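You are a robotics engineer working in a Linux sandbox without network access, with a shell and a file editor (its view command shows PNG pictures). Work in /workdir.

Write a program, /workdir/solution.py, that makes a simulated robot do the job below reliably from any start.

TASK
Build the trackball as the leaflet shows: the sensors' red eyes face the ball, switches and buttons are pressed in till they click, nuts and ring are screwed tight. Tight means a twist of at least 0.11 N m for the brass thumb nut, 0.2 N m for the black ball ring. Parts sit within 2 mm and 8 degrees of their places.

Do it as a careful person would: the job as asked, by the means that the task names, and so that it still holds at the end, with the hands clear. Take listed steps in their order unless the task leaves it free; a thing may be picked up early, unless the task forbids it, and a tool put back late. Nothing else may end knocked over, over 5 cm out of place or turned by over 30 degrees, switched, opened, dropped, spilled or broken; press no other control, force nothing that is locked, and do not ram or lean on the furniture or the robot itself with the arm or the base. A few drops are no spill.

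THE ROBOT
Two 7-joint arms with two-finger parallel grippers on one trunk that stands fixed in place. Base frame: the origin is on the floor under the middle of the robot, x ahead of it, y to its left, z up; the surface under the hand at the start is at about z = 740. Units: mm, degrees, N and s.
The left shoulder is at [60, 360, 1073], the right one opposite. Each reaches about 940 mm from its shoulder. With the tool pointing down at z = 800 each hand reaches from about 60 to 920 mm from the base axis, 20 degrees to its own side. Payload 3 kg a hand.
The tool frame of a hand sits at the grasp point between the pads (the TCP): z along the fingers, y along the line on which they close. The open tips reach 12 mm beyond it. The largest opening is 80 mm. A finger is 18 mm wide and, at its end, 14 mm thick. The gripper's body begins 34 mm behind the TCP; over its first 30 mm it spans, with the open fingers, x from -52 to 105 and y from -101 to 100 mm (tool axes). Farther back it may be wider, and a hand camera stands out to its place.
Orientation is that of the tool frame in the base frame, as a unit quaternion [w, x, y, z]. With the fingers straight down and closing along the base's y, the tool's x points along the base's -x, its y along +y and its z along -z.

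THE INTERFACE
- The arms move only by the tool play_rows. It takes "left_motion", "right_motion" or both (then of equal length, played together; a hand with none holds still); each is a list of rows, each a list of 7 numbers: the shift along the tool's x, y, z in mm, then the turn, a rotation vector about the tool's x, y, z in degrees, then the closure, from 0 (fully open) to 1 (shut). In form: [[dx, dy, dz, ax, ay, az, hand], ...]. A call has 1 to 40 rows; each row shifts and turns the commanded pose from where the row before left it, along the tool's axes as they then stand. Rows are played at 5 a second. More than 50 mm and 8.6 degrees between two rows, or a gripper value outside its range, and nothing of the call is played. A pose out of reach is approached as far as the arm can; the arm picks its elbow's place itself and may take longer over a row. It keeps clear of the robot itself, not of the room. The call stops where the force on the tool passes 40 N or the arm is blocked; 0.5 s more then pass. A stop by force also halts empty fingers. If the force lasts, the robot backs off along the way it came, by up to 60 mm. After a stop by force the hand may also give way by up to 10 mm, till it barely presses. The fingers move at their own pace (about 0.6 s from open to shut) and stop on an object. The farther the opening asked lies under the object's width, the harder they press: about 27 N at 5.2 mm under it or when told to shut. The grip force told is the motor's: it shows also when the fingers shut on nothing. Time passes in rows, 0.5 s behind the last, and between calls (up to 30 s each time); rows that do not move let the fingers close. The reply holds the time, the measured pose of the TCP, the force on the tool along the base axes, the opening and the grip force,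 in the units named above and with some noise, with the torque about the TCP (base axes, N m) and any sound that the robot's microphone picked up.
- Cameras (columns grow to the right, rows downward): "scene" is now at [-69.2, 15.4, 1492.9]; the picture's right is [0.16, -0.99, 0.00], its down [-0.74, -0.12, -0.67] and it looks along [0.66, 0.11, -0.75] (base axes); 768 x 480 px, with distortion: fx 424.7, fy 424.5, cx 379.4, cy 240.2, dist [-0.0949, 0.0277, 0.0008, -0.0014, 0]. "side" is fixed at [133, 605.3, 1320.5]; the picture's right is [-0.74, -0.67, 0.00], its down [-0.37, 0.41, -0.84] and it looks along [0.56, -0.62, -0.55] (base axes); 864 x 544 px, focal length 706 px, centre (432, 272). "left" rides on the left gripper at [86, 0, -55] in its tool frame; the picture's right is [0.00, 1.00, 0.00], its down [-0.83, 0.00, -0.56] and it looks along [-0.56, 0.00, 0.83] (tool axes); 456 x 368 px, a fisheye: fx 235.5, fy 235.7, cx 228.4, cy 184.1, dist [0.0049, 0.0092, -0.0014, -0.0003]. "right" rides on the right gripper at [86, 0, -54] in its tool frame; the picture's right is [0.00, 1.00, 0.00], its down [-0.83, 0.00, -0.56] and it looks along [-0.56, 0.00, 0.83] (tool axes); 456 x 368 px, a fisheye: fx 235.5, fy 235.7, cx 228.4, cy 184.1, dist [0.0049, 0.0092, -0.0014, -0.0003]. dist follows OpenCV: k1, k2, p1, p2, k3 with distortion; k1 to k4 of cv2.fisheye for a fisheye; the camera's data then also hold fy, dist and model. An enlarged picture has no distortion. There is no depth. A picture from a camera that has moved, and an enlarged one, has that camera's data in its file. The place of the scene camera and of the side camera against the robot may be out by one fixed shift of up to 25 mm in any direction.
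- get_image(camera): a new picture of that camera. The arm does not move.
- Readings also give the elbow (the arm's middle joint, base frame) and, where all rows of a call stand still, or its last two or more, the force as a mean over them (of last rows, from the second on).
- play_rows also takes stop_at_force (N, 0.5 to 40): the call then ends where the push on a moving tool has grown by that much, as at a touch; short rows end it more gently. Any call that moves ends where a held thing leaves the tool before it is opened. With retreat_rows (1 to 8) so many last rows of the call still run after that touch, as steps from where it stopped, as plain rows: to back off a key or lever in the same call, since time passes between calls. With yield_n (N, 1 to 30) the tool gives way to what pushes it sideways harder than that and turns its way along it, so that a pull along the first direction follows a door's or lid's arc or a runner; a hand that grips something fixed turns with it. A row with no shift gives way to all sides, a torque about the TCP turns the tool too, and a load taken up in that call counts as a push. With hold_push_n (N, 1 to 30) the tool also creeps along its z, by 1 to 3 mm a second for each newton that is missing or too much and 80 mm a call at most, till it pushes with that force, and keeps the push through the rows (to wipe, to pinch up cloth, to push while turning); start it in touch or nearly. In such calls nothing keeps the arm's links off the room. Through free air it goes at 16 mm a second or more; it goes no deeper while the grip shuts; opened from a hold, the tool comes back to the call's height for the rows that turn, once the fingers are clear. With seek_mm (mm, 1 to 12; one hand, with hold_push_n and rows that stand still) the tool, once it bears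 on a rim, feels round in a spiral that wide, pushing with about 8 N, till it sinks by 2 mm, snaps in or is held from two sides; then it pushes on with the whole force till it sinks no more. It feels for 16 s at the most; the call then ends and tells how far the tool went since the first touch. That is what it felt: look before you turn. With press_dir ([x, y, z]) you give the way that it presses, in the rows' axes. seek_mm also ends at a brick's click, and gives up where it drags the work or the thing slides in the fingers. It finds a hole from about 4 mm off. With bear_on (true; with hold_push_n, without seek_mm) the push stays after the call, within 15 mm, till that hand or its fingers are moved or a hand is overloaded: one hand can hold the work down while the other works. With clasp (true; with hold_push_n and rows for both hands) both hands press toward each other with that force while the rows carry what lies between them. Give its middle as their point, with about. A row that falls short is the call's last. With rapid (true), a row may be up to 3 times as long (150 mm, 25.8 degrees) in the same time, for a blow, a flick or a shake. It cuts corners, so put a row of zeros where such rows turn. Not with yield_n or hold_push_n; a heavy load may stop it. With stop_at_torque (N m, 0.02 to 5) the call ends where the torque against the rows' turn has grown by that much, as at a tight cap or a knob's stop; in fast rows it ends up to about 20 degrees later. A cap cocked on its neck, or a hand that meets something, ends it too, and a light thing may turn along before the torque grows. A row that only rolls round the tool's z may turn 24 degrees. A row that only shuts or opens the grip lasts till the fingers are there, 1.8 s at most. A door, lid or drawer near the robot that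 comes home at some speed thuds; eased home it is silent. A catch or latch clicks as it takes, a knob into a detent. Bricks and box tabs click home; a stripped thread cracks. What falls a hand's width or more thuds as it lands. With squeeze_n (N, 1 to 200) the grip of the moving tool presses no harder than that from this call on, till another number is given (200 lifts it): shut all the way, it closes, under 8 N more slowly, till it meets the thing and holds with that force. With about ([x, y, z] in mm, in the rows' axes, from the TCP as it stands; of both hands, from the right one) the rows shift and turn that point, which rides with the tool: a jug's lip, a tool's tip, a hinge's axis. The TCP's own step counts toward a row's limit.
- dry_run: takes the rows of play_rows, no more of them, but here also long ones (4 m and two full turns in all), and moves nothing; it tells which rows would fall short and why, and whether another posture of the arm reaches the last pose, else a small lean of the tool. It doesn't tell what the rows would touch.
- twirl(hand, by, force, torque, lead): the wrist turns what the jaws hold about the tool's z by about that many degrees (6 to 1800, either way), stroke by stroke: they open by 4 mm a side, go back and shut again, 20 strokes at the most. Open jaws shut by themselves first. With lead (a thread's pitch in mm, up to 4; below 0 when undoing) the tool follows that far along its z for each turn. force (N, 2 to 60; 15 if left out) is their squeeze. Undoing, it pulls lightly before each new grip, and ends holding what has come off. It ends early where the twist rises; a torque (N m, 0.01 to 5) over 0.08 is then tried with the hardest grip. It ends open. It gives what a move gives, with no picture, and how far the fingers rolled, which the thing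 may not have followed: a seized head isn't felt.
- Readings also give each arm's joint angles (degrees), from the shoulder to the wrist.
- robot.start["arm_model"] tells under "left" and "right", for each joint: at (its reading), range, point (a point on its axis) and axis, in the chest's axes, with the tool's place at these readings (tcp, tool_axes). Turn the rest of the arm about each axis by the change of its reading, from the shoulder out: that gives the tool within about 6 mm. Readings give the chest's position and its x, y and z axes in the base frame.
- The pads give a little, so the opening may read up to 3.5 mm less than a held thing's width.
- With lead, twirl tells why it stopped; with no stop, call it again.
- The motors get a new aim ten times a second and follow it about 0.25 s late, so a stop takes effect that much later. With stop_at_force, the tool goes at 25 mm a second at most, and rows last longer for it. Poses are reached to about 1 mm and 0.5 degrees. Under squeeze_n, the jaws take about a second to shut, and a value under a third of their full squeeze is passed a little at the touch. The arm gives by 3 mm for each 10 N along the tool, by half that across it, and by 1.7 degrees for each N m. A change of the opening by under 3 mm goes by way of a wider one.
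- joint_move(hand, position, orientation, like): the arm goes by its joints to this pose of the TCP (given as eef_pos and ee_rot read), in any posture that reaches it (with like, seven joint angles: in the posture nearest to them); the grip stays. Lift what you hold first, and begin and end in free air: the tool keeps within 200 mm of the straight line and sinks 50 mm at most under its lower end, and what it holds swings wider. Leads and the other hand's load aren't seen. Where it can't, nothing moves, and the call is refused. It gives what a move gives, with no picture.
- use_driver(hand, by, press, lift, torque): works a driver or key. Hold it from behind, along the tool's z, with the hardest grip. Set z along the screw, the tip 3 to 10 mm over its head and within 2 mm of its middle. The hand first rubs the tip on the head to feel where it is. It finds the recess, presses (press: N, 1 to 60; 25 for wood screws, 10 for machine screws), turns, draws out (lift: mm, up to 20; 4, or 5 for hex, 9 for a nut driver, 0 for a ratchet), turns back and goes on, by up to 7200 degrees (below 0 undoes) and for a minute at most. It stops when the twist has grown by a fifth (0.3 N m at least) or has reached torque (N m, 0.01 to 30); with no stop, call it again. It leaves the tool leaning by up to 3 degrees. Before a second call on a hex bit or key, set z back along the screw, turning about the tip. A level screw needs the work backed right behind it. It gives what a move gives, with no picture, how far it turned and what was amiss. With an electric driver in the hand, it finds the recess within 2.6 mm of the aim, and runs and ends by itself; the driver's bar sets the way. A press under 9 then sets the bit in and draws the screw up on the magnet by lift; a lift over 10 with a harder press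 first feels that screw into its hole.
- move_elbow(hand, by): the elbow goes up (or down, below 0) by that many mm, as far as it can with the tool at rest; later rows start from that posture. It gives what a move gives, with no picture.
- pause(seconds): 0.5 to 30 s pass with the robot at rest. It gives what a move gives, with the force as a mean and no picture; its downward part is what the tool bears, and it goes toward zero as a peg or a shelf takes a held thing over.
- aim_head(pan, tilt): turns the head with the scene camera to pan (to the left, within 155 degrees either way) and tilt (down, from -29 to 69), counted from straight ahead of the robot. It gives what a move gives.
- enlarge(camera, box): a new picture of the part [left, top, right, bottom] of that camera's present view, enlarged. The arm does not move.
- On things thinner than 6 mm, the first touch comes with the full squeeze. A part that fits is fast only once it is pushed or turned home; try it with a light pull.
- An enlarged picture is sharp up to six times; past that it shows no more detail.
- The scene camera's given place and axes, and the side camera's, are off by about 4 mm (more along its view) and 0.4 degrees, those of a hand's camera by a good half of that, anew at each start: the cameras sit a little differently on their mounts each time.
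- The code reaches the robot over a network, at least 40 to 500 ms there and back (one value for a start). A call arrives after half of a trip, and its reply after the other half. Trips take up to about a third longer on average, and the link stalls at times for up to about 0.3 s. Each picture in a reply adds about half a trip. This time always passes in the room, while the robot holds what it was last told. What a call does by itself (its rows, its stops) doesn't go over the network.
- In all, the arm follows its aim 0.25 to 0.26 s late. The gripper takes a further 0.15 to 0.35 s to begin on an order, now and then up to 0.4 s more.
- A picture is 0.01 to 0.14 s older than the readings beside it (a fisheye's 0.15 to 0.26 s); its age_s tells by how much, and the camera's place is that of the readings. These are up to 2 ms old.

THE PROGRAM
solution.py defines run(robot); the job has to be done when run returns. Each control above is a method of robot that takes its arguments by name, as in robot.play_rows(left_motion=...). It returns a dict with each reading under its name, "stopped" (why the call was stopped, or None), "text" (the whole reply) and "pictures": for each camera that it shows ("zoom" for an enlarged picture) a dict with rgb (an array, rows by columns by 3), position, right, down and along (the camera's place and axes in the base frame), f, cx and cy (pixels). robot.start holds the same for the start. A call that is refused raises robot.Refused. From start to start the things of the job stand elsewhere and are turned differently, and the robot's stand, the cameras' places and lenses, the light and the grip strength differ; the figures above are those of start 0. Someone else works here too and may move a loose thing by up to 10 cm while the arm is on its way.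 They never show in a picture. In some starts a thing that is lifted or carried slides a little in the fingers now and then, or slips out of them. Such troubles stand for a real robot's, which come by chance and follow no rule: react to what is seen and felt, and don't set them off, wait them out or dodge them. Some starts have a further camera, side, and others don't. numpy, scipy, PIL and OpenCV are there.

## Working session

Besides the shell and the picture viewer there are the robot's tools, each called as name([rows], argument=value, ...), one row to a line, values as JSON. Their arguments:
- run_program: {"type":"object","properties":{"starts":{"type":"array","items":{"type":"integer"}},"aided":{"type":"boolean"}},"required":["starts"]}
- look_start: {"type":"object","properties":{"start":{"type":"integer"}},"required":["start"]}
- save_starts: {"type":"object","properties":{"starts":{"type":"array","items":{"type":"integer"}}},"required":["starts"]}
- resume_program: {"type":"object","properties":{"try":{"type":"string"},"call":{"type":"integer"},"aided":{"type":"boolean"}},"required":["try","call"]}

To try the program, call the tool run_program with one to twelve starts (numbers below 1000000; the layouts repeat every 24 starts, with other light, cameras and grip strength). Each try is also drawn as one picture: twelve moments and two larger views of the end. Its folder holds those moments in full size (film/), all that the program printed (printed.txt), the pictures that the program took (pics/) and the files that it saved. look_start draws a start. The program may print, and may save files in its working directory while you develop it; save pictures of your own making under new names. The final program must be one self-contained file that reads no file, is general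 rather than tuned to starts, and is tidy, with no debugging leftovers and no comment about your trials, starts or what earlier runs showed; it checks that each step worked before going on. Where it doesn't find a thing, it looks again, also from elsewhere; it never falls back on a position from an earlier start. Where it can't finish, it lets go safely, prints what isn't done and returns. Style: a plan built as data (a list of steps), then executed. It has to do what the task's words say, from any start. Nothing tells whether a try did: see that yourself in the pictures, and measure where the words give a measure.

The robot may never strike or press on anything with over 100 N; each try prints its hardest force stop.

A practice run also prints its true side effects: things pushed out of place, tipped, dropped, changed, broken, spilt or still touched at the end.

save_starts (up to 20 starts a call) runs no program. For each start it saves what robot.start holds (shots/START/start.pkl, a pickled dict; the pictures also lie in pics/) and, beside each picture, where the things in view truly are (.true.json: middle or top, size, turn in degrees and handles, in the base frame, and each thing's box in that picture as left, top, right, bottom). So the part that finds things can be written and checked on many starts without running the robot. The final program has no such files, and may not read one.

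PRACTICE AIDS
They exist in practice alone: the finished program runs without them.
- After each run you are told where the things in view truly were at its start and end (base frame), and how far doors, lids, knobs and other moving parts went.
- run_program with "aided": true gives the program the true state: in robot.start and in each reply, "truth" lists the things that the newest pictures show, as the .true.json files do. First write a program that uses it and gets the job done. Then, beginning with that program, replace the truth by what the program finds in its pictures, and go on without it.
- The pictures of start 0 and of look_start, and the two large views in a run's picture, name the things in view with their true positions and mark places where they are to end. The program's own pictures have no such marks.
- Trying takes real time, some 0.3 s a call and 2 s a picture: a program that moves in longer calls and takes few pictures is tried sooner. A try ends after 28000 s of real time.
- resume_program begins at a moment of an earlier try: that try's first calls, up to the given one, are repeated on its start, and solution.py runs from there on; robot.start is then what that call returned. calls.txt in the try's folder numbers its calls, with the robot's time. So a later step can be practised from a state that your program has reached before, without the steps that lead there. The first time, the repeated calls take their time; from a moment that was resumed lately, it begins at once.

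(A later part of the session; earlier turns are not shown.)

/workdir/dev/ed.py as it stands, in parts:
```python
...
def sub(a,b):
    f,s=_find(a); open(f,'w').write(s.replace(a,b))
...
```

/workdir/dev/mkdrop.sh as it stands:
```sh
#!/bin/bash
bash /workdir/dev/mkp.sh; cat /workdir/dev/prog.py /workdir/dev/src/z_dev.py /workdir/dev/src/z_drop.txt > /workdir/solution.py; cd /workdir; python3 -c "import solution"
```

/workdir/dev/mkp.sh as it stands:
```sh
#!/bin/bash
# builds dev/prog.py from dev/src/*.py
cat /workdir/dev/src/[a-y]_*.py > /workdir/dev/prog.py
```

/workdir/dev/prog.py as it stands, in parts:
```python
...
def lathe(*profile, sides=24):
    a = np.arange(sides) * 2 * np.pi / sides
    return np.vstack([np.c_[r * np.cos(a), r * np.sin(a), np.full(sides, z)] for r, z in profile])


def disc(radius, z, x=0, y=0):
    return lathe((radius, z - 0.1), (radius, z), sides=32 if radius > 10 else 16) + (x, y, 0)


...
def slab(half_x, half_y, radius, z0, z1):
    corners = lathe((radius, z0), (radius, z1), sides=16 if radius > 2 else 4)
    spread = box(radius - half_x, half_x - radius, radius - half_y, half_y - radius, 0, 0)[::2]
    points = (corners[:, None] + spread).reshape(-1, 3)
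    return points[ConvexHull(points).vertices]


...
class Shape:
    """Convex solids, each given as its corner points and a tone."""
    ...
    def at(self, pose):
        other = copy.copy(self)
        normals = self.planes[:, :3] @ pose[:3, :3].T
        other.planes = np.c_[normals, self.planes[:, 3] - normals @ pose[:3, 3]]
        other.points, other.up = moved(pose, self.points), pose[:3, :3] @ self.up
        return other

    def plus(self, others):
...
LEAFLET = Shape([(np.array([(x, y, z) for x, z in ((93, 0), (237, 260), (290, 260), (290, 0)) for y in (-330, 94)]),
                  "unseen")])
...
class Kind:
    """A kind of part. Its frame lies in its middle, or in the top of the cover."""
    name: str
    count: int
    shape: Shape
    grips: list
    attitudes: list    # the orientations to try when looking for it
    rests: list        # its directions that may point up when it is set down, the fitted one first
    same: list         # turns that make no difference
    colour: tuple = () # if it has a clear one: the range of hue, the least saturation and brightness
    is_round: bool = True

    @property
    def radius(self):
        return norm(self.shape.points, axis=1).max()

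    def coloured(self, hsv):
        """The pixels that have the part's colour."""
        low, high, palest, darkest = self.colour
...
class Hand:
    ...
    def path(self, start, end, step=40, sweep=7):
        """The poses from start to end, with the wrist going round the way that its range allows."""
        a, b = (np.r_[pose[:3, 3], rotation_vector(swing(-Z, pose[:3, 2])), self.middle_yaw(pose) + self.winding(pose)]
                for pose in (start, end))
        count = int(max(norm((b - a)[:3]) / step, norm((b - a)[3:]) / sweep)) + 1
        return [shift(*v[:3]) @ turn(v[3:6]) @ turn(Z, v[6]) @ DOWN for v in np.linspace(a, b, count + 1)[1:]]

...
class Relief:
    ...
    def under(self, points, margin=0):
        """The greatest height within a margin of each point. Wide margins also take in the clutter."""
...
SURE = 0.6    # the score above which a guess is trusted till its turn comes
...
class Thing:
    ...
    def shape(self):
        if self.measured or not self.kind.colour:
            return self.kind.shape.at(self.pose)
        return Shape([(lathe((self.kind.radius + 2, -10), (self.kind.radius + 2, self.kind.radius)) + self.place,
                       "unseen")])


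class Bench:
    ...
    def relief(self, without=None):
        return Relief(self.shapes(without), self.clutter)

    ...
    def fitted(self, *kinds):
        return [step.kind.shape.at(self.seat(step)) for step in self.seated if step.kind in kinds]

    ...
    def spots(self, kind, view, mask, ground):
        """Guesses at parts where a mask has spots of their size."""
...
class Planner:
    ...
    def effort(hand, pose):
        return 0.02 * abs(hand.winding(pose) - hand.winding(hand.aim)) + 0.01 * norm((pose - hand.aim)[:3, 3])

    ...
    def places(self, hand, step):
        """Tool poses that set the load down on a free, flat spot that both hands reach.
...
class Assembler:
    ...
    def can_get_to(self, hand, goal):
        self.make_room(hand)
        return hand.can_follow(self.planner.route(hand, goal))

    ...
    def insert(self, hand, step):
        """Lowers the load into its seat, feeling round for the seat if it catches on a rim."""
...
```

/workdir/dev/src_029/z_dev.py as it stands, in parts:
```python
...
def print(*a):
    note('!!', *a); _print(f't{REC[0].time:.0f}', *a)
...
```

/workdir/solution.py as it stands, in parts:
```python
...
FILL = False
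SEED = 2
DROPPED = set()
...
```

```bash
cd /workdir/dev; sed -n 1370,1835p prog.py
```

```text
        self.bench = Bench()
        self.planner = Planner(self.bench, self.hands)
        self.done, self.setbacks, self.troubles = set(), Counter(), (Setback, robot.Refused)

    def carry_out(self, plan):
        """Does the first step that isn't done till none is left or one keeps failing. Returns those not done."""
        unsettled = False
        while True:
            step = next((step for step in plan if step not in self.done), None)
            if step is None or self.setbacks[step] >= self.TRIES:
                break
            try:
                if unsettled:
                    self.recover(step)
                    unsettled = False
                getattr(self, step.action)(step)
                self.done.add(step)
            except self.troubles as setback:
                print(f"{step.name}: {setback}")
                self.setbacks[step] += 1
                unsettled = True
        self.withdraw()
        return [step for step in plan if step not in self.done]

    def recover(self, step):
        for hand in self.hands:
            self.free(hand, step)
        if self.bench.chassis is not None:
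            self.survey(step)

    def free(self, hand, step=None):
        """Empties a hand, setting down what it carries, and takes it off the work."""
        if hand.load and hand.width > 3:
            hand.lift(30)
            self.put_down(hand, step)
            return
        if hand.load:
            self.bench.lose(hand.load.kind, (hand.pose @ hand.hold)[:3, 3])
            hand.load = hand.hold = None
        if hand.aim[2, 3] < self.bench.PLATE + 80:
            hand.let_go(4 * (hand.opening == 0))
            hand.lift(50)

    def withdraw(self):
        for hand in self.hands:
            try:
                self.free(hand)
                self.park(hand)
            except self.troubles as setback:
                print(f"clearing the {hand.side} hand: {setback}")

    # Getting about and looking

    def drive(self, hand, goal):
        hand.raise_elbow()
        up, across, _ = self.planner.route(hand, goal)
        hand.go(up, across, rest=2)
        if across[2, 3] > goal[2, 3]:
            hand.go(goal, step=5, rest=2, stop_at_force=6)
        hand.raise_elbow()

    def park(self, hand):
        if self.bench.chassis is not None and not hand.parked():
            self.drive(hand, hand.berth())

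    def make_room(self, hand):
        for other in self.hands:
            if other is not hand:
                self.park(other)

    def travel(self, hand, goal):
        self.make_room(hand)
        self.drive(hand, goal)

    def can_get_to(self, hand, goal):
        self.make_room(hand)
        return hand.can_follow(self.planner.route(hand, goal))

    def survey(self, step):
        """Looks over the whole table with both hands, from another stance each time that a step is tried."""
        x, y, z = self.STANCES[max(self.setbacks[step] - 1, 0) % len(self.STANCES)]
        for hand in sorted(self.hands, key=lambda hand: hand.aim[1, 3] * hand.sign):
            hand.opening = 70
            self.drive(hand, shift(x, y * hand.sign, z) @ turn(Y, 12) @ DOWN)
        mosaics = []
        for hand in self.hands:
            if not hand.calibrated:
                hand.calibrate()
            if not hand.calibrated:
                raise Setback(f"the {hand.side} camera does not see its fingers clearly")
            camera = (hand.pose @ hand.mount)[:3, 3]
            drop = camera[2] - TABLE_HEIGHT
            sights = [drop * np.array([ahead, aside, -1]) for ahead in (-0.15, 0.55) for aside in (0.37, -0.37)]
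            mosaics.append(mosaic([hand.look(camera + sight, 0.46 * norm(sight)) for sight in sights]))
        if not self.bench.take_stock(mosaics):
            raise Setback("the board and the chassis are not both to be seen")
        for hand in self.hands:
            hand.bias = hand.sign * self.bench.chassis[1, 3]

    def nearest_hand(self, point):
        """The hand on that side; in the middle, the one that is at work."""
        return min(self.hands, key=lambda hand: max(norm((point - hand.shoulder)[:2]), 740)
                   + 0.05 * norm(point - hand.aim[:3, 3]))

    def views(self, point, radius, subject):
        """Yields ever more close views of a point, each from another side."""
        hand, views = self.nearest_hand(point), []
        back = heading(hand.shoulder - point)
        first = 1 if hand.winding(hand.aim) > 45 * hand.sign else -1
        hand.opening = 60
        for side in (55 * first, -55 * first, 0):
            pose = self.planner.viewpoint(hand, point, max(85, 1.3 * radius), back + side, subject)
            if pose is None:
                return
            self.travel(hand, pose)
            views.append(hand.look(point, radius))
            yield views

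    def locate(self, thing):
        """Measures a loose thing from near by, or gives it up. If it was surely there before, it has been moved."""
        bench, kind = self.bench, thing.kind
        for views in self.views(thing.place, kind.radius + 22, thing):
            if len(views) > 1:
                fit = recognise(views, kind, thing.place, 13, bench.scenery(thing))
                if fit.quality > (0.78 if len(views) == 2 else 0.58) and bench.has_room(thing, fit.pose[:3, 3]):
                    thing.pose, thing.score, thing.measured = kind.squared(fit.pose), 1, True
                    bench.adjust(views, thing)
                    return
                if not 0.35 < fit.quality < 0.78:
                    break
        bench.dismiss(thing)
        if thing.score > SURE:
            raise Setback(f"a {kind.name} is not where it was seen")

    def sight_chassis(self, views, rough, scenery=(), without=None):
        """Measures where the chassis is now; it slides at a light touch."""
        doubt, reaches = ((4, 4, 0.5, 0.2, 0.2, 3), (6, 4, 2, 1, 0.6, 0.6)) if rough else (
            (0.8, 0.8, 0.5, 0.15, 0.15, 0.5), (1.5, 1, 0.6, 0.6))
        fit = refine(views, self.bench.assembly(without), self.bench.level_chassis(), doubt, reaches, scenery)
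        if fit.quality > 0.45 and fit.matched > 40:
            self.bench.chassis = fit.pose
        elif rough:
            raise Setback("the chassis is not where it was")

    def sight_load(self, hand):
        """Measures how the load sits in the fingers, where it may have slid or swung. Tells whether it was seen."""
        kind, tool = hand.load.kind, hand.pose
        if hand.width < 3:
            raise Setback(f"the {kind.name} is no longer in the fingers")
        view = hand.look((tool @ hand.hold)[:3, 3], kind.radius + 15)

        def fit_from(slide, swung, reaches):
            pose = shift(z=-slide) @ tool @ about(6 * Z, turn(Y, swung)) @ hand.hold
            return refine([view], kind.shape, pose, (0.5, 0.3, 0.8, 0.8, 2.5, 1), reaches, (), tool[:3, :3], spacing=5)

        best = fit_from(0, 0, (1, 0.6, 0.6))
        if best.quality < 0.75:
            swings = (0, 10, -10, 22, -22) if best.quality < 0.5 else (0,)    # one picture tells little of a swing
            other = max((fit_from(slide, swung, (2, 1.5, 1, 0.6, 0.6)) for slide in (0, 2, 4, 7, 10)
                         for swung in swings), key=lambda fit: fit.quality)
            best = other if other.quality > best.quality + 0.15 else best
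        if best.quality > 0.45:
            hand.hold = inv(tool) @ best.pose
        return best.quality > 0.45

    # Handling loose parts

    def find(self, step):
        """The loose thing to take for a step, measured: whatever lies on the chassis, else the nearest right part.

        Doubtful guesses are checked first, so that nothing lies in the way unknown.
        """
        bench, seat = self.bench, self.bench.seat(step)[:3, 3]
        while True:
            parts = [thing for thing in bench.loose if thing.kind is step.kind]
            if not parts:
                raise Setback(f"no loose {step.kind.name} is to be seen")
            strays = [thing for thing in bench.loose if bench.on_chassis(thing.place)]
            best = min(strays or parts, key=lambda thing: norm(thing.place - seat) + 200 * (thing in parts))
            doubtful = [thing for thing in parts if thing.score <= SURE]
            unmeasured = [thing for thing in (*strays, *doubtful, best) if not thing.measured]
            if not unmeasured:
                return best
            self.locate(unmeasured[0])

    def choose_grasp(self, thing, step):
        """The best way to pick a thing up, or None. Its neighbours are measured first if they are in the way."""
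        grasps = self.planner.grasps(thing, step)
        if not grasps or grasps[0].cost > 25:
            unsure = [other for other in self.bench.neighbours(thing) if not other.measured]
            for other in unsure:
                self.locate(other)
            grasps = self.planner.grasps(thing, step) if unsure else grasps
        feasible = lambda grasps: next((grasp for grasp in grasps[:25]
                                        if grasp.cost < 900 and self.can_get_to(grasp.hand, grasp.pose)), None)
        return feasible(grasps) or feasible(self.planner.pinches(thing))

    def pick(self, thing, grasp):
        """Takes a thing in the fingers. Tells whether it can be seen there."""
        hand, kind = grasp.hand, thing.kind
        hand.opening = grasp.opening
        self.travel(hand, shift(z=32) @ grasp.pose)
        fit = refine([hand.look(thing.place, kind.radius + 15)], kind.shape, thing.pose, (1.5, 1.5, 0.2, 0.5, 0.5, 2),
                     (3, 2, 1, 0.6), self.bench.scenery(thing))
        if fit.total < 25:    # the gripper or a neighbour hides it from here
            fit.pose = thing.pose
        elif fit.quality < 0.45 or norm(fit.pose[:3, 3] - thing.place) > 3:
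            raise Setback(f"the {kind.name} is no longer where it was")
        goal = shift(*fit.pose[:3, 3] - thing.place) @ grasp.pose
        with self.planner.trying(goal):
            hand.go(shift(z=18) @ goal, step=5, stop_at_force=6)
            if not hand.move(goal, step=2, stop_at_force=6):
                hand.settle(goal)
            if hand.pose[2, 3] > goal[2, 3] + 3:
                raise Setback(f"the hand met something {hand.pose[2, 3] - goal[2, 3]:.0f} mm above the {kind.name}")
            hand.set_fingers(0)
            if hand.width < 3 or (grasp.direct and abs(hand.width + 1 - grasp.width) > 3):
                raise Setback(f"the fingers shut to {hand.width:.1f} mm on the {kind.name}")
            hold = inv(hand.pose) @ fit.pose
            hold[1, 3] = (inv(grasp.pose) @ thing.pose)[1, 3]
            if self.bench.on_chassis(thing.place):
                if hand.move(shift(z=8) @ hand.aim, step=1.5, stop_at_force=3.5) and hand.width > 3:
                    raise Setback(f"the {kind.name} sticks on the chassis")
        self.bench.loose.remove(thing)
        hand.load, hand.hold, hand.source = thing, hold, hand.pose
        hand.lift(35, rest=2)
        return self.sight_load(hand)

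    def put_down(self, hand, step):
        """Sets the load down on a free spot or, for want of one, where it was taken."""
        thing = hand.load
        place = next((pose for pose in self.planner.places(hand, step)[:25] if self.can_get_to(hand, pose)), hand.source)
        with self.planner.trying(place):
            self.travel(hand, shift(z=14) @ place)
        hand.move(shift(z=-2) @ place, step=2, stop_at_force=4)
        thing.pose, thing.measured = hand.pose @ hand.hold, False
        self.bench.loose.append(thing)
        hand.let_go(12)
        hand.lift(45)

    def first_to_move(self, thing, step):
        """The thing with its grasp or, if it is hemmed in, a neighbour. On the chassis a roller may have to come out."""
        bench = self.bench
        for other in (thing, *bench.neighbours(thing)):
            grasp = self.choose_grasp(other, step if other is thing else None) if other in bench.loose else None
            if grasp:
                return other, grasp
        rollers = [other for other in bench.seated if other.kind is ROLLER and not bench.fitted(COVER)]
        gap = lambda other: norm(bench.seat(other)[:3, 3] - thing.place)
        if rollers and min(map(gap, rollers)) < 30:
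            self.reopen(min(rollers, key=gap))
        raise Setback(f"there is no room to grip the {thing.kind.name}")

    def reopen(self, step):
        self.bench.unseat(step)
        self.done.discard(step)

    def fetch(self, step):
        """Returns a hand that holds the step's part fit to go in, or None if the part lies in its seat already.

        A part that lies badly is turned by setting it down and taking it again.
        """
        for _ in range(7):
            thing = self.find(step)
            if thing.kind is step.kind and self.bench.fits(step, thing.pose, step.short * (step.kind is not BALL)):
                self.bench.loose.remove(thing)
                return None
            thing, grasp = self.first_to_move(thing, step)
            hand = grasp.hand
            if self.pick(thing, grasp) and grasp.direct and self.planner.seating(
                    hand, step, hand.hold, hand.width) is not None:
                return hand
            self.put_down(hand, step)
        raise Setback(f"the {step.kind.name} can't be brought into a grip that fits")

    # Fitting

    def fit(self, step):
        """Brings a part to its seat, makes it fast and looks that it sits well."""
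        hand = None
        if step not in self.bench.seated:
            hand = self.fetch(step)
            if hand:
                self.insert(hand, step)
            self.bench.seated[step] = step.seat
        if step.thread:
            hand = self.screw(hand or self.come_over(step), step)
        if hand:
            hand.let_go(step.slack)
            hand.lift(50, rest=2)
        if step.clicks and not (hand and hand.clicked):
            hand = self.press(hand or self.come_over(step), step)
        self.confirm(step, hand)

    def tool_at_seat(self, hand, step):
        part = step.kind.nearest(self.bench.seat(step), hand.pose @ hand.hold)
        return part @ inv(hand.hold)

    def line_up(self, hand, step, rough):
        """Sees the held part and the chassis in one picture. Returns the tool pose that puts the part in its seat."""
        if not self.sight_load(hand) and rough:
            raise Setback(f"the {step.kind.name} has shifted in the fingers")
        view = hand.look(self.bench.seat(step)[:3, 3], 80 if rough else 60)
        self.sight_chassis([view], rough, [step.kind.shape.at(hand.pose @ hand.hold)])
        goal = self.tool_at_seat(hand, step)
        if tool_tilt(goal) > 22:
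            raise Setback(f"the {step.kind.name} has swung in the fingers")
        return goal

    def insert(self, hand, step):
        """Lowers the load into its seat, feeling round for the seat if it catches on a rim."""
        seating = self.planner.seating(hand, step, hand.hold, hand.width)
        self.travel(hand, self.planner.lookout(step, seating, hand.hold))
        goal, hand.clicked = self.line_up(hand, step, rough=True), False
        hand.go(shift(z=hand.aim[2, 3] - goal[2, 3]) @ goal)
        gap = lambda: hand.pose[2, 3] - goal[2, 3] - step.short
        for spiral in (2, 3, 3.5):
            hand.move(shift(z=step.entry + 5) @ goal, step=5, rest=2, stop_at_force=6)
            goal = self.line_up(hand, step, rough=False)
            hand.move(shift(z=step.entry + 2) @ goal, shift(z=step.short - 1.5) @ goal, step=2, stop_at_force=5)
            if gap() > step.proud and hand.width > 3:
                hand.move(hand.aim, rest=4, hold_push_n=8, seek_mm=spiral)
            if hand.width < 3:
                raise Setback(f"the {step.kind.name} is no longer in the fingers")
            if gap() < step.proud + 0.5:
                break
            print(f"{step.name}: it stopped {gap():.1f} mm short of its seat")
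            hand.move(shift(z=step.entry + 3 - step.short - gap()) @ hand.aim, step=3)
        else:
            raise Setback(f"the {step.kind.name} does not go in")
        if step.clicks and not hand.clicked:
            hand.move(shift(z=-7) @ hand.aim, step=1.5, stop_at_force=12)
        self.bench.chassis = shift(*(hand.pose - goal)[:2, 3]) @ self.bench.chassis
        hand.load = hand.hold = None

    def come_over(self, step):
        """Brings an empty hand over a part that is in its seat."""
        point = self.bench.seat(step)[:3, 3]
        hand = self.nearest_hand(point)
        for grip in step.kind.grips:
            pose = self.planner.seating(hand, step, inv(grip.pose @ shift(z=-grip.depth)), grip.width)
            if grip.fitting and pose is not None:
                hand.opening, hand.clicked = grip.width + step.slack, False
                self.travel(hand, shift(z=50) @ pose)
                self.sight_chassis([hand.look(point, 75)], rough=True)
                return hand
        raise Setback(f"the {step.kind.name} can't be reached in its seat")

    def press(self, hand, step):
        """Presses a part in with the tips of the shut fingers till it clicks, or shows that it is home."""
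        top = self.bench.seat(step)[:3, 3] + (step.kind.shape.points[:, 2].max() + 12) * Z
        touching = shift(*top) @ turn(Z, tool_yaw(hand.aim)) @ DOWN
        hand.set_fingers(0)
        hand.go(shift(z=12) @ touching)
        for force in (10, 22):
            if not hand.clicked:
                hand.move(shift(z=-10) @ touching, step=2, stop_at_force=force)
        gap = hand.pose[2, 3] - top[2]
        hand.lift(50, rest=2)
        if not hand.clicked and gap > 0.8:
            self.bench.unseat(step)
            raise Setback(f"no click, and the {step.kind.name} stands {gap:.1f} mm high")
        return hand

    def take_hold(self, hand, step):
        """Opens the fingers and, above a part that is on its thread, winds the wrist back for a new stroke."""
        thread, opening = step.thread, step.kind.grips[0].width + step.slack
        hand.set_fingers(opening)
        hand.lift(20, rest=2)
        if step.kind is RING:    # its twist can turn the chassis, and the fingers have to pass between the nuts
            self.sight_chassis([hand.look(self.bench.seat(step)[:3, 3], 75)], rough=True)
        place = (*self.bench.seat(step)[:2, 3], self.bench.PLATE + step.seat[2, 3] + thread.depth)
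        yaws = hand.middle_yaw(shift(*place)) + np.arange(hand.WINDING, 0, -5)
        poses = np.array([shift(*place) @ turn(Z, yaw) @ DOWN for yaw in yaws])
        goal = poses[np.argmax(self.bench.relief(step).room(poses, finger_points(round(opening)), 2).clip(max=0))]
        hand.roll(hand.winding(hand.aim) - hand.winding(goal))
        if hand.move(raised(goal, hand.aim[2, 3]), goal, step=5, stop_at_force=8) and hand.pose[2, 3] > place[2] + 2:
            raise Setback(f"the fingers met something above the {step.kind.name}")

    def stroke(self, hand, step, degrees, rate, squeeze, push, torque):
        """Grips a part and turns it, as far as the wrist allows at most. Tells whether the twist rose by the torque."""
        hand.set_fingers(0, squeeze)
        if abs(hand.width + 1 - step.kind.grips[0].width) > 3:
            self.bench.unseat(step)
            raise Setback(f"the fingers shut to {hand.width:.1f} mm on the {step.kind.name}")
        degrees = min(degrees, hand.winding(hand.aim) + hand.WINDING)
        stop = hand.roll(degrees, rate, stop_at_torque=torque, hold_push_n=push)
        if stop and "torque" not in stop:
            raise Setback(f"the turning was stopped: {stop}")
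        return bool(stop)

    def screw(self, hand, step):
        """Runs a part down its thread and, with a fresh grip so that the whole twist is felt, tightens it."""
        thread = step.thread
        for _ in range(thread.strokes):
            if hand.opening > 0 or hand.winding(hand.aim) < 0:
                self.take_hold(hand, step)
            if self.stroke(hand, step, 360, thread.rate, thread.squeeze, 4, thread.snug):
                self.take_hold(hand, step)
                if self.stroke(hand, step, 50, 3, 200, thread.push, thread.tight):
                    self.stroke(hand, step, thread.beyond, 3, 200, thread.push, thread.limit)
                    return hand
        self.bench.unseat(step)
        raise Setback(f"the twist on the {step.kind.name} does not reach {thread.tight} N m")

    def sits_well(self, step, views):
        bench = self.bench
        fit = refine(views, step.kind.shape, bench.seat(step), (1.5, 1.5, 1.5, 3, 3, 3), (3, 2, 1, 0.6, 0.6),
                     [bench.assembly(step).at(bench.chassis)], spacing=5)
        return fit.quality > 0.55 and bench.fits(step, fit.pose)

    def confirm(self, step, hand):
        """Looks at a fitted part from where the hand is and, in doubt, from other sides."""
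        point, radius = self.bench.seat(step)[:3, 3], step.kind.radius + 40
        looks = self.views(point, radius, step)
        for views in chain([[hand.look(point, radius)]] if hand else [], looks):
            self.sight_chassis(views, rough=True)
            if self.sits_well(step, views):
                return
        self.reopen(step)
        raise Setback(f"the {step.kind.name} does not sit in its place")

    def inspect(self, _):
        """Looks over the parts that are in view and takes up again the steps whose part is out of place."""
        covered = any(step.kind is COVER for step in self.bench.seated)
        doubtful = [step for step in self.bench.seated if not covered or step.seat[2, 3] > 20]
        for views in self.views(self.bench.chassis[:3, 3] + 15 * Z, 90, None):
            self.sight_chassis(views[-1:], rough=True)
            doubtful = [step for step in doubtful if not self.sits_well(step, views[-1:])]
            if not doubtful:
                return
        for step in doubtful:
            self.confirm(step, None)


# ---------------------------------------------------------------- the plan

NUT_THREAD = Thread(strokes=14, depth=11, rate=22.5, squeeze=15, snug=0.06, tight=0.13, beyond=30, limit=0.25, push=5)
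RING_THREAD = Thread(strokes=8, depth=10.5, rate=12, squeeze=200, snug=0.1, tight=0.36, beyond=12, limit=0.42, push=12)

PLAN = [
    Step("find the chassis and the parts", "survey"),
    *(Step(f"roller {n}", "fit", ROLLER, round_ball(bearing, 20.5) @ shift(z=9.6) @ ON_ITS_SIDE, entry=8.8)
      for n, bearing in enumerate((0, 120, 240), 1)),
    *(Step(f"sensor {n}", "fit", SENSOR, round_ball(bearing, 36.9) @ shift(z=10.1) @ turn(Z, -90), entry=8.8, proud=3.4)
      for n, bearing in enumerate((60, -60), 1)),
    Step("scroll wheel", "fit", WHEEL, shift(-34, 0, 16.6) @ ON_ITS_SIDE, entry=17.6, slack=8),
    *(Step(f"switch {n}", "fit", SWITCH, shift(*place, 8.4) @ turn(Z, 90), entry=5.8, short=1, clicks=True)
      for n, place in enumerate(SOCKETS, 1)),
    Step("look over the inside", "inspect"),
    Step("cover", "fit", COVER, shift(z=25.6), entry=9.5, slack=12),
    *(Step(f"thumb nut {n}", "fit", NUT, shift(*place, 34.5), entry=7.3, short=4.3, slack=8, thread=NUT_THREAD)
      for n, place in enumerate(STUDS, 1)),
    Step("ball", "fit", BALL, shift(26, 0, 27), entry=12, short=9.5, slack=9),
    Step("ball ring", "fit", RING, shift(26, 0, 30.5), entry=5, short=1.8, proud=1.1, slack=5, thread=RING_THREAD),
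    *(Step(f"button {n}", "fit", BUTTON, shift(*place, 27.3), entry=7, short=1.2, slack=8, clicks=True)
      for n, place in enumerate(SOCKETS, 1)),
    Step("look over the trackball", "inspect"),
]


def run(robot):
    left = Assembler(robot).carry_out(PLAN)
    print("Not done: " + ", ".join(step.name for step in left) if left else "The trackball is built.")
```

```bash
cd /workdir/dev; awk 'length>120 {print FILENAME":"FNR": "length": "$0}' prog.py; python3 -m pyflakes prog.py 2>&1 | head; cat ed.py
```

```text
prog.py:239: 121: HOLDERS = Shape([(slab(42, 18, 5, 0, 9.6) + (-95, 87, 0), "dark"), (slab(20, 20, 5, 0, 7.7) + (1, 87, 0), "dark")]).plus(
prog.py:336: 121:            (lathe((2.5, -10.8), (2.5, 10.8), sides=12), "grey"), (disc(9.5, 4.6), "white"), (disc(9.5, -4.5), "white")]),
prog.py:373: 125:            (lathe((13.55, -1.5), (13.85, -1.2), (13.85, 7.25), (12.5, 8.8), sides=32), "red"), (disc(10.2, 8.9), "groove")]),
prog.py:812: 122:         """Asks the robot whether the arm can follow a way, which the simple test of range can't tell for a steep lean."""
prog.py:1064: 122:         known = [LEAFLET.at(self.board), *(thing.kind.shape.at(thing.pose) for thing in self.loose if thing.score > SURE),
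prog.py:1228: 121:             for total, pose, up, opening in sorted(options, key=lambda option: option[0] + self.effort(hand, option[1])):
prog.py:1311: 121:         crowding = sum((relief.under(spots, int(kind.radius + margin)) - spots[:, 2]).clip(0, 25) for margin in (20, 45))
prog.py:1601: 121:         place = next((pose for pose in self.planner.places(hand, step)[:25] if self.can_get_to(hand, pose)), hand.source)
prog.py:1611: 121:         """The thing with its grasp or, if it is hemmed in, a neighbour. On the chassis a roller may have to come out."""
python3.13: No module named pyflakes
import glob
def _find(a):
    hits=[f for f in sorted(glob.glob('/workdir/dev/src/*.py')) if a in open(f).read()]
    assert len(hits)==1,(a,hits); s=open(hits[0]).read(); assert s.count(a)==1,(a,s.count(a)); return hits[0],s
def sub(a,b):
    f,s=_find(a); open(f,'w').write(s.replace(a,b))
def between(a,z,b):
    "replaces from a up to (not including) z"
    f,s=_find(a); i=s.index(a); j=s.index(z,i+1) if z else len(s); open(f,'w').write(s[:i]+b+s[j:])
```

```bash
cd /workdir/dev; cat > /tmp/e1.py <<'EOF'
from ed import *
sub('''HOLDERS = Shape([(slab(42, 18, 5, 0, 9.6) + (-95, 87, 0), "dark"), (slab(20, 20, 5, 0, 7.7) + (1, 87, 0), "dark")]).plus(
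''','''HOLDERS = Shape([(slab(42, 18, 5, 0, 9.6) + (-95, 87, 0), "dark"),
                 (slab(20, 20, 5, 0, 7.7) + (1, 87, 0), "dark")]).plus(
''')
sub('''           (lathe((2.5, -10.8), (2.5, 10.8), sides=12), "grey"), (disc(9.5, 4.6), "white"), (disc(9.5, -4.5), "white")]),
''','''           (lathe((2.5, -10.8), (2.5, 10.8), sides=12), "grey"),
           (disc(9.5, 4.6), "white"), (disc(9.5, -4.5), "white")]),
''')
sub('''(12.5, 8.8), sides=32), "red"), (disc(10.2, 8.9), "groove")]),
''','''(12.5, 8.8), sides=32), "red"),
           (disc(10.2, 8.9), "groove")]),
''')
sub('''"""Asks the robot whether the arm can follow a way, which the simple test of range can't tell for a steep lean."""''',
    '''"""Asks the robot whether the arm can follow a way; the simple test of range can't tell for a steep lean."""''')
sub('''        known = [LEAFLET.at(self.board), *(thing.kind.shape.at(thing.pose) for thing in self.loose if thing.score > SURE),
                 *self.fitted(kind)]
''','''        known = [LEAFLET.at(self.board), *self.fitted(kind),
                 *(thing.kind.shape.at(thing.pose) for thing in self.loose if thing.score > SURE)]
''')
sub('''            for total, pose, up, opening in sorted(options, key=lambda option: option[0] + self.effort(hand, option[1])):
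''','''            ranked = sorted(options, key=lambda option: option[0] + self.effort(hand, option[1]))
            for total, pose, up, opening in ranked:
''')
sub('''        crowding = sum((relief.under(spots, int(kind.radius + margin)) - spots[:, 2]).clip(0, 25) for margin in (20, 45))
''','''        crowding = sum((relief.under(spots, int(kind.radius + gap)) - spots[:, 2]).clip(0, 25) for gap in (20, 45))
''')
sub('''        thing = hand.load
        place = next((pose for pose in self.planner.places(hand, step)[:25] if self.can_get_to(hand, pose)), hand.source)
''','''        thing, places = hand.load, self.planner.places(hand, step)
        place = next((pose for pose in places[:25] if self.can_get_to(hand, pose)), hand.source)
''')
sub('''"""The thing with its grasp or, if it is hemmed in, a neighbour. On the chassis a roller may have to come out."""''',
    '''"""The thing with its grasp or, if it is hemmed in, a neighbour. A fitted roller may have to come out."""''')
sub('''    colour: tuple = () # if it has a clear one: the range of hue, the least saturation and brightness
''','''    colour: tuple = ()    # if it has a clear one: the range of hue, the least saturation and brightness
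''')
sub('''    attitudes: list    # the orientations to try when looking for it
    rests: list        # its directions that may point up when it is set down, the fitted one first
    same: list         # turns that make no difference
''','''    attitudes: list       # the orientations to try when looking for it
    rests: list           # its directions that may point up when it is set down, the fitted one first
    same: list            # turns that make no difference
''')
EOF
python3 - <<'EOF'
import sys; sys.path.insert(0,'/workdir/dev'); exec(open('/tmp/e1.py').read())
EOF
sed -i 's/^SEED = 2/SEED = 3/' src/z_drop.txt; bash mkdrop.sh; awk 'length>120 {print FILENAME":"FNR": "length": "$0}' prog.py
python3 - <<'EOF'
import ast,re
src=open('/workdir/dev/prog.py').read()
t=ast.parse(src)
names=set()
for n in ast.walk(t):
    if isinstance(n,(ast.FunctionDef,ast.ClassDef)): names.add(n.name)
    if isinstance(n,ast.Name) and isinstance(n.ctx,ast.Store): names.add(n.id)
    if isinstance(n,ast.Attribute) and isinstance(n.ctx,ast.Store): names.add(n.attr)
    if isinstance(n,ast.alias): names.add(n.asname or n.name)
    if isinstance(n,ast.arg): names.add(n.arg)
for n in sorted(names):
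    if len(re.findall(r'\b'+re.escape(n)+r'\b',src))<2: print('once',n)
EOF
```

```text
once run
```

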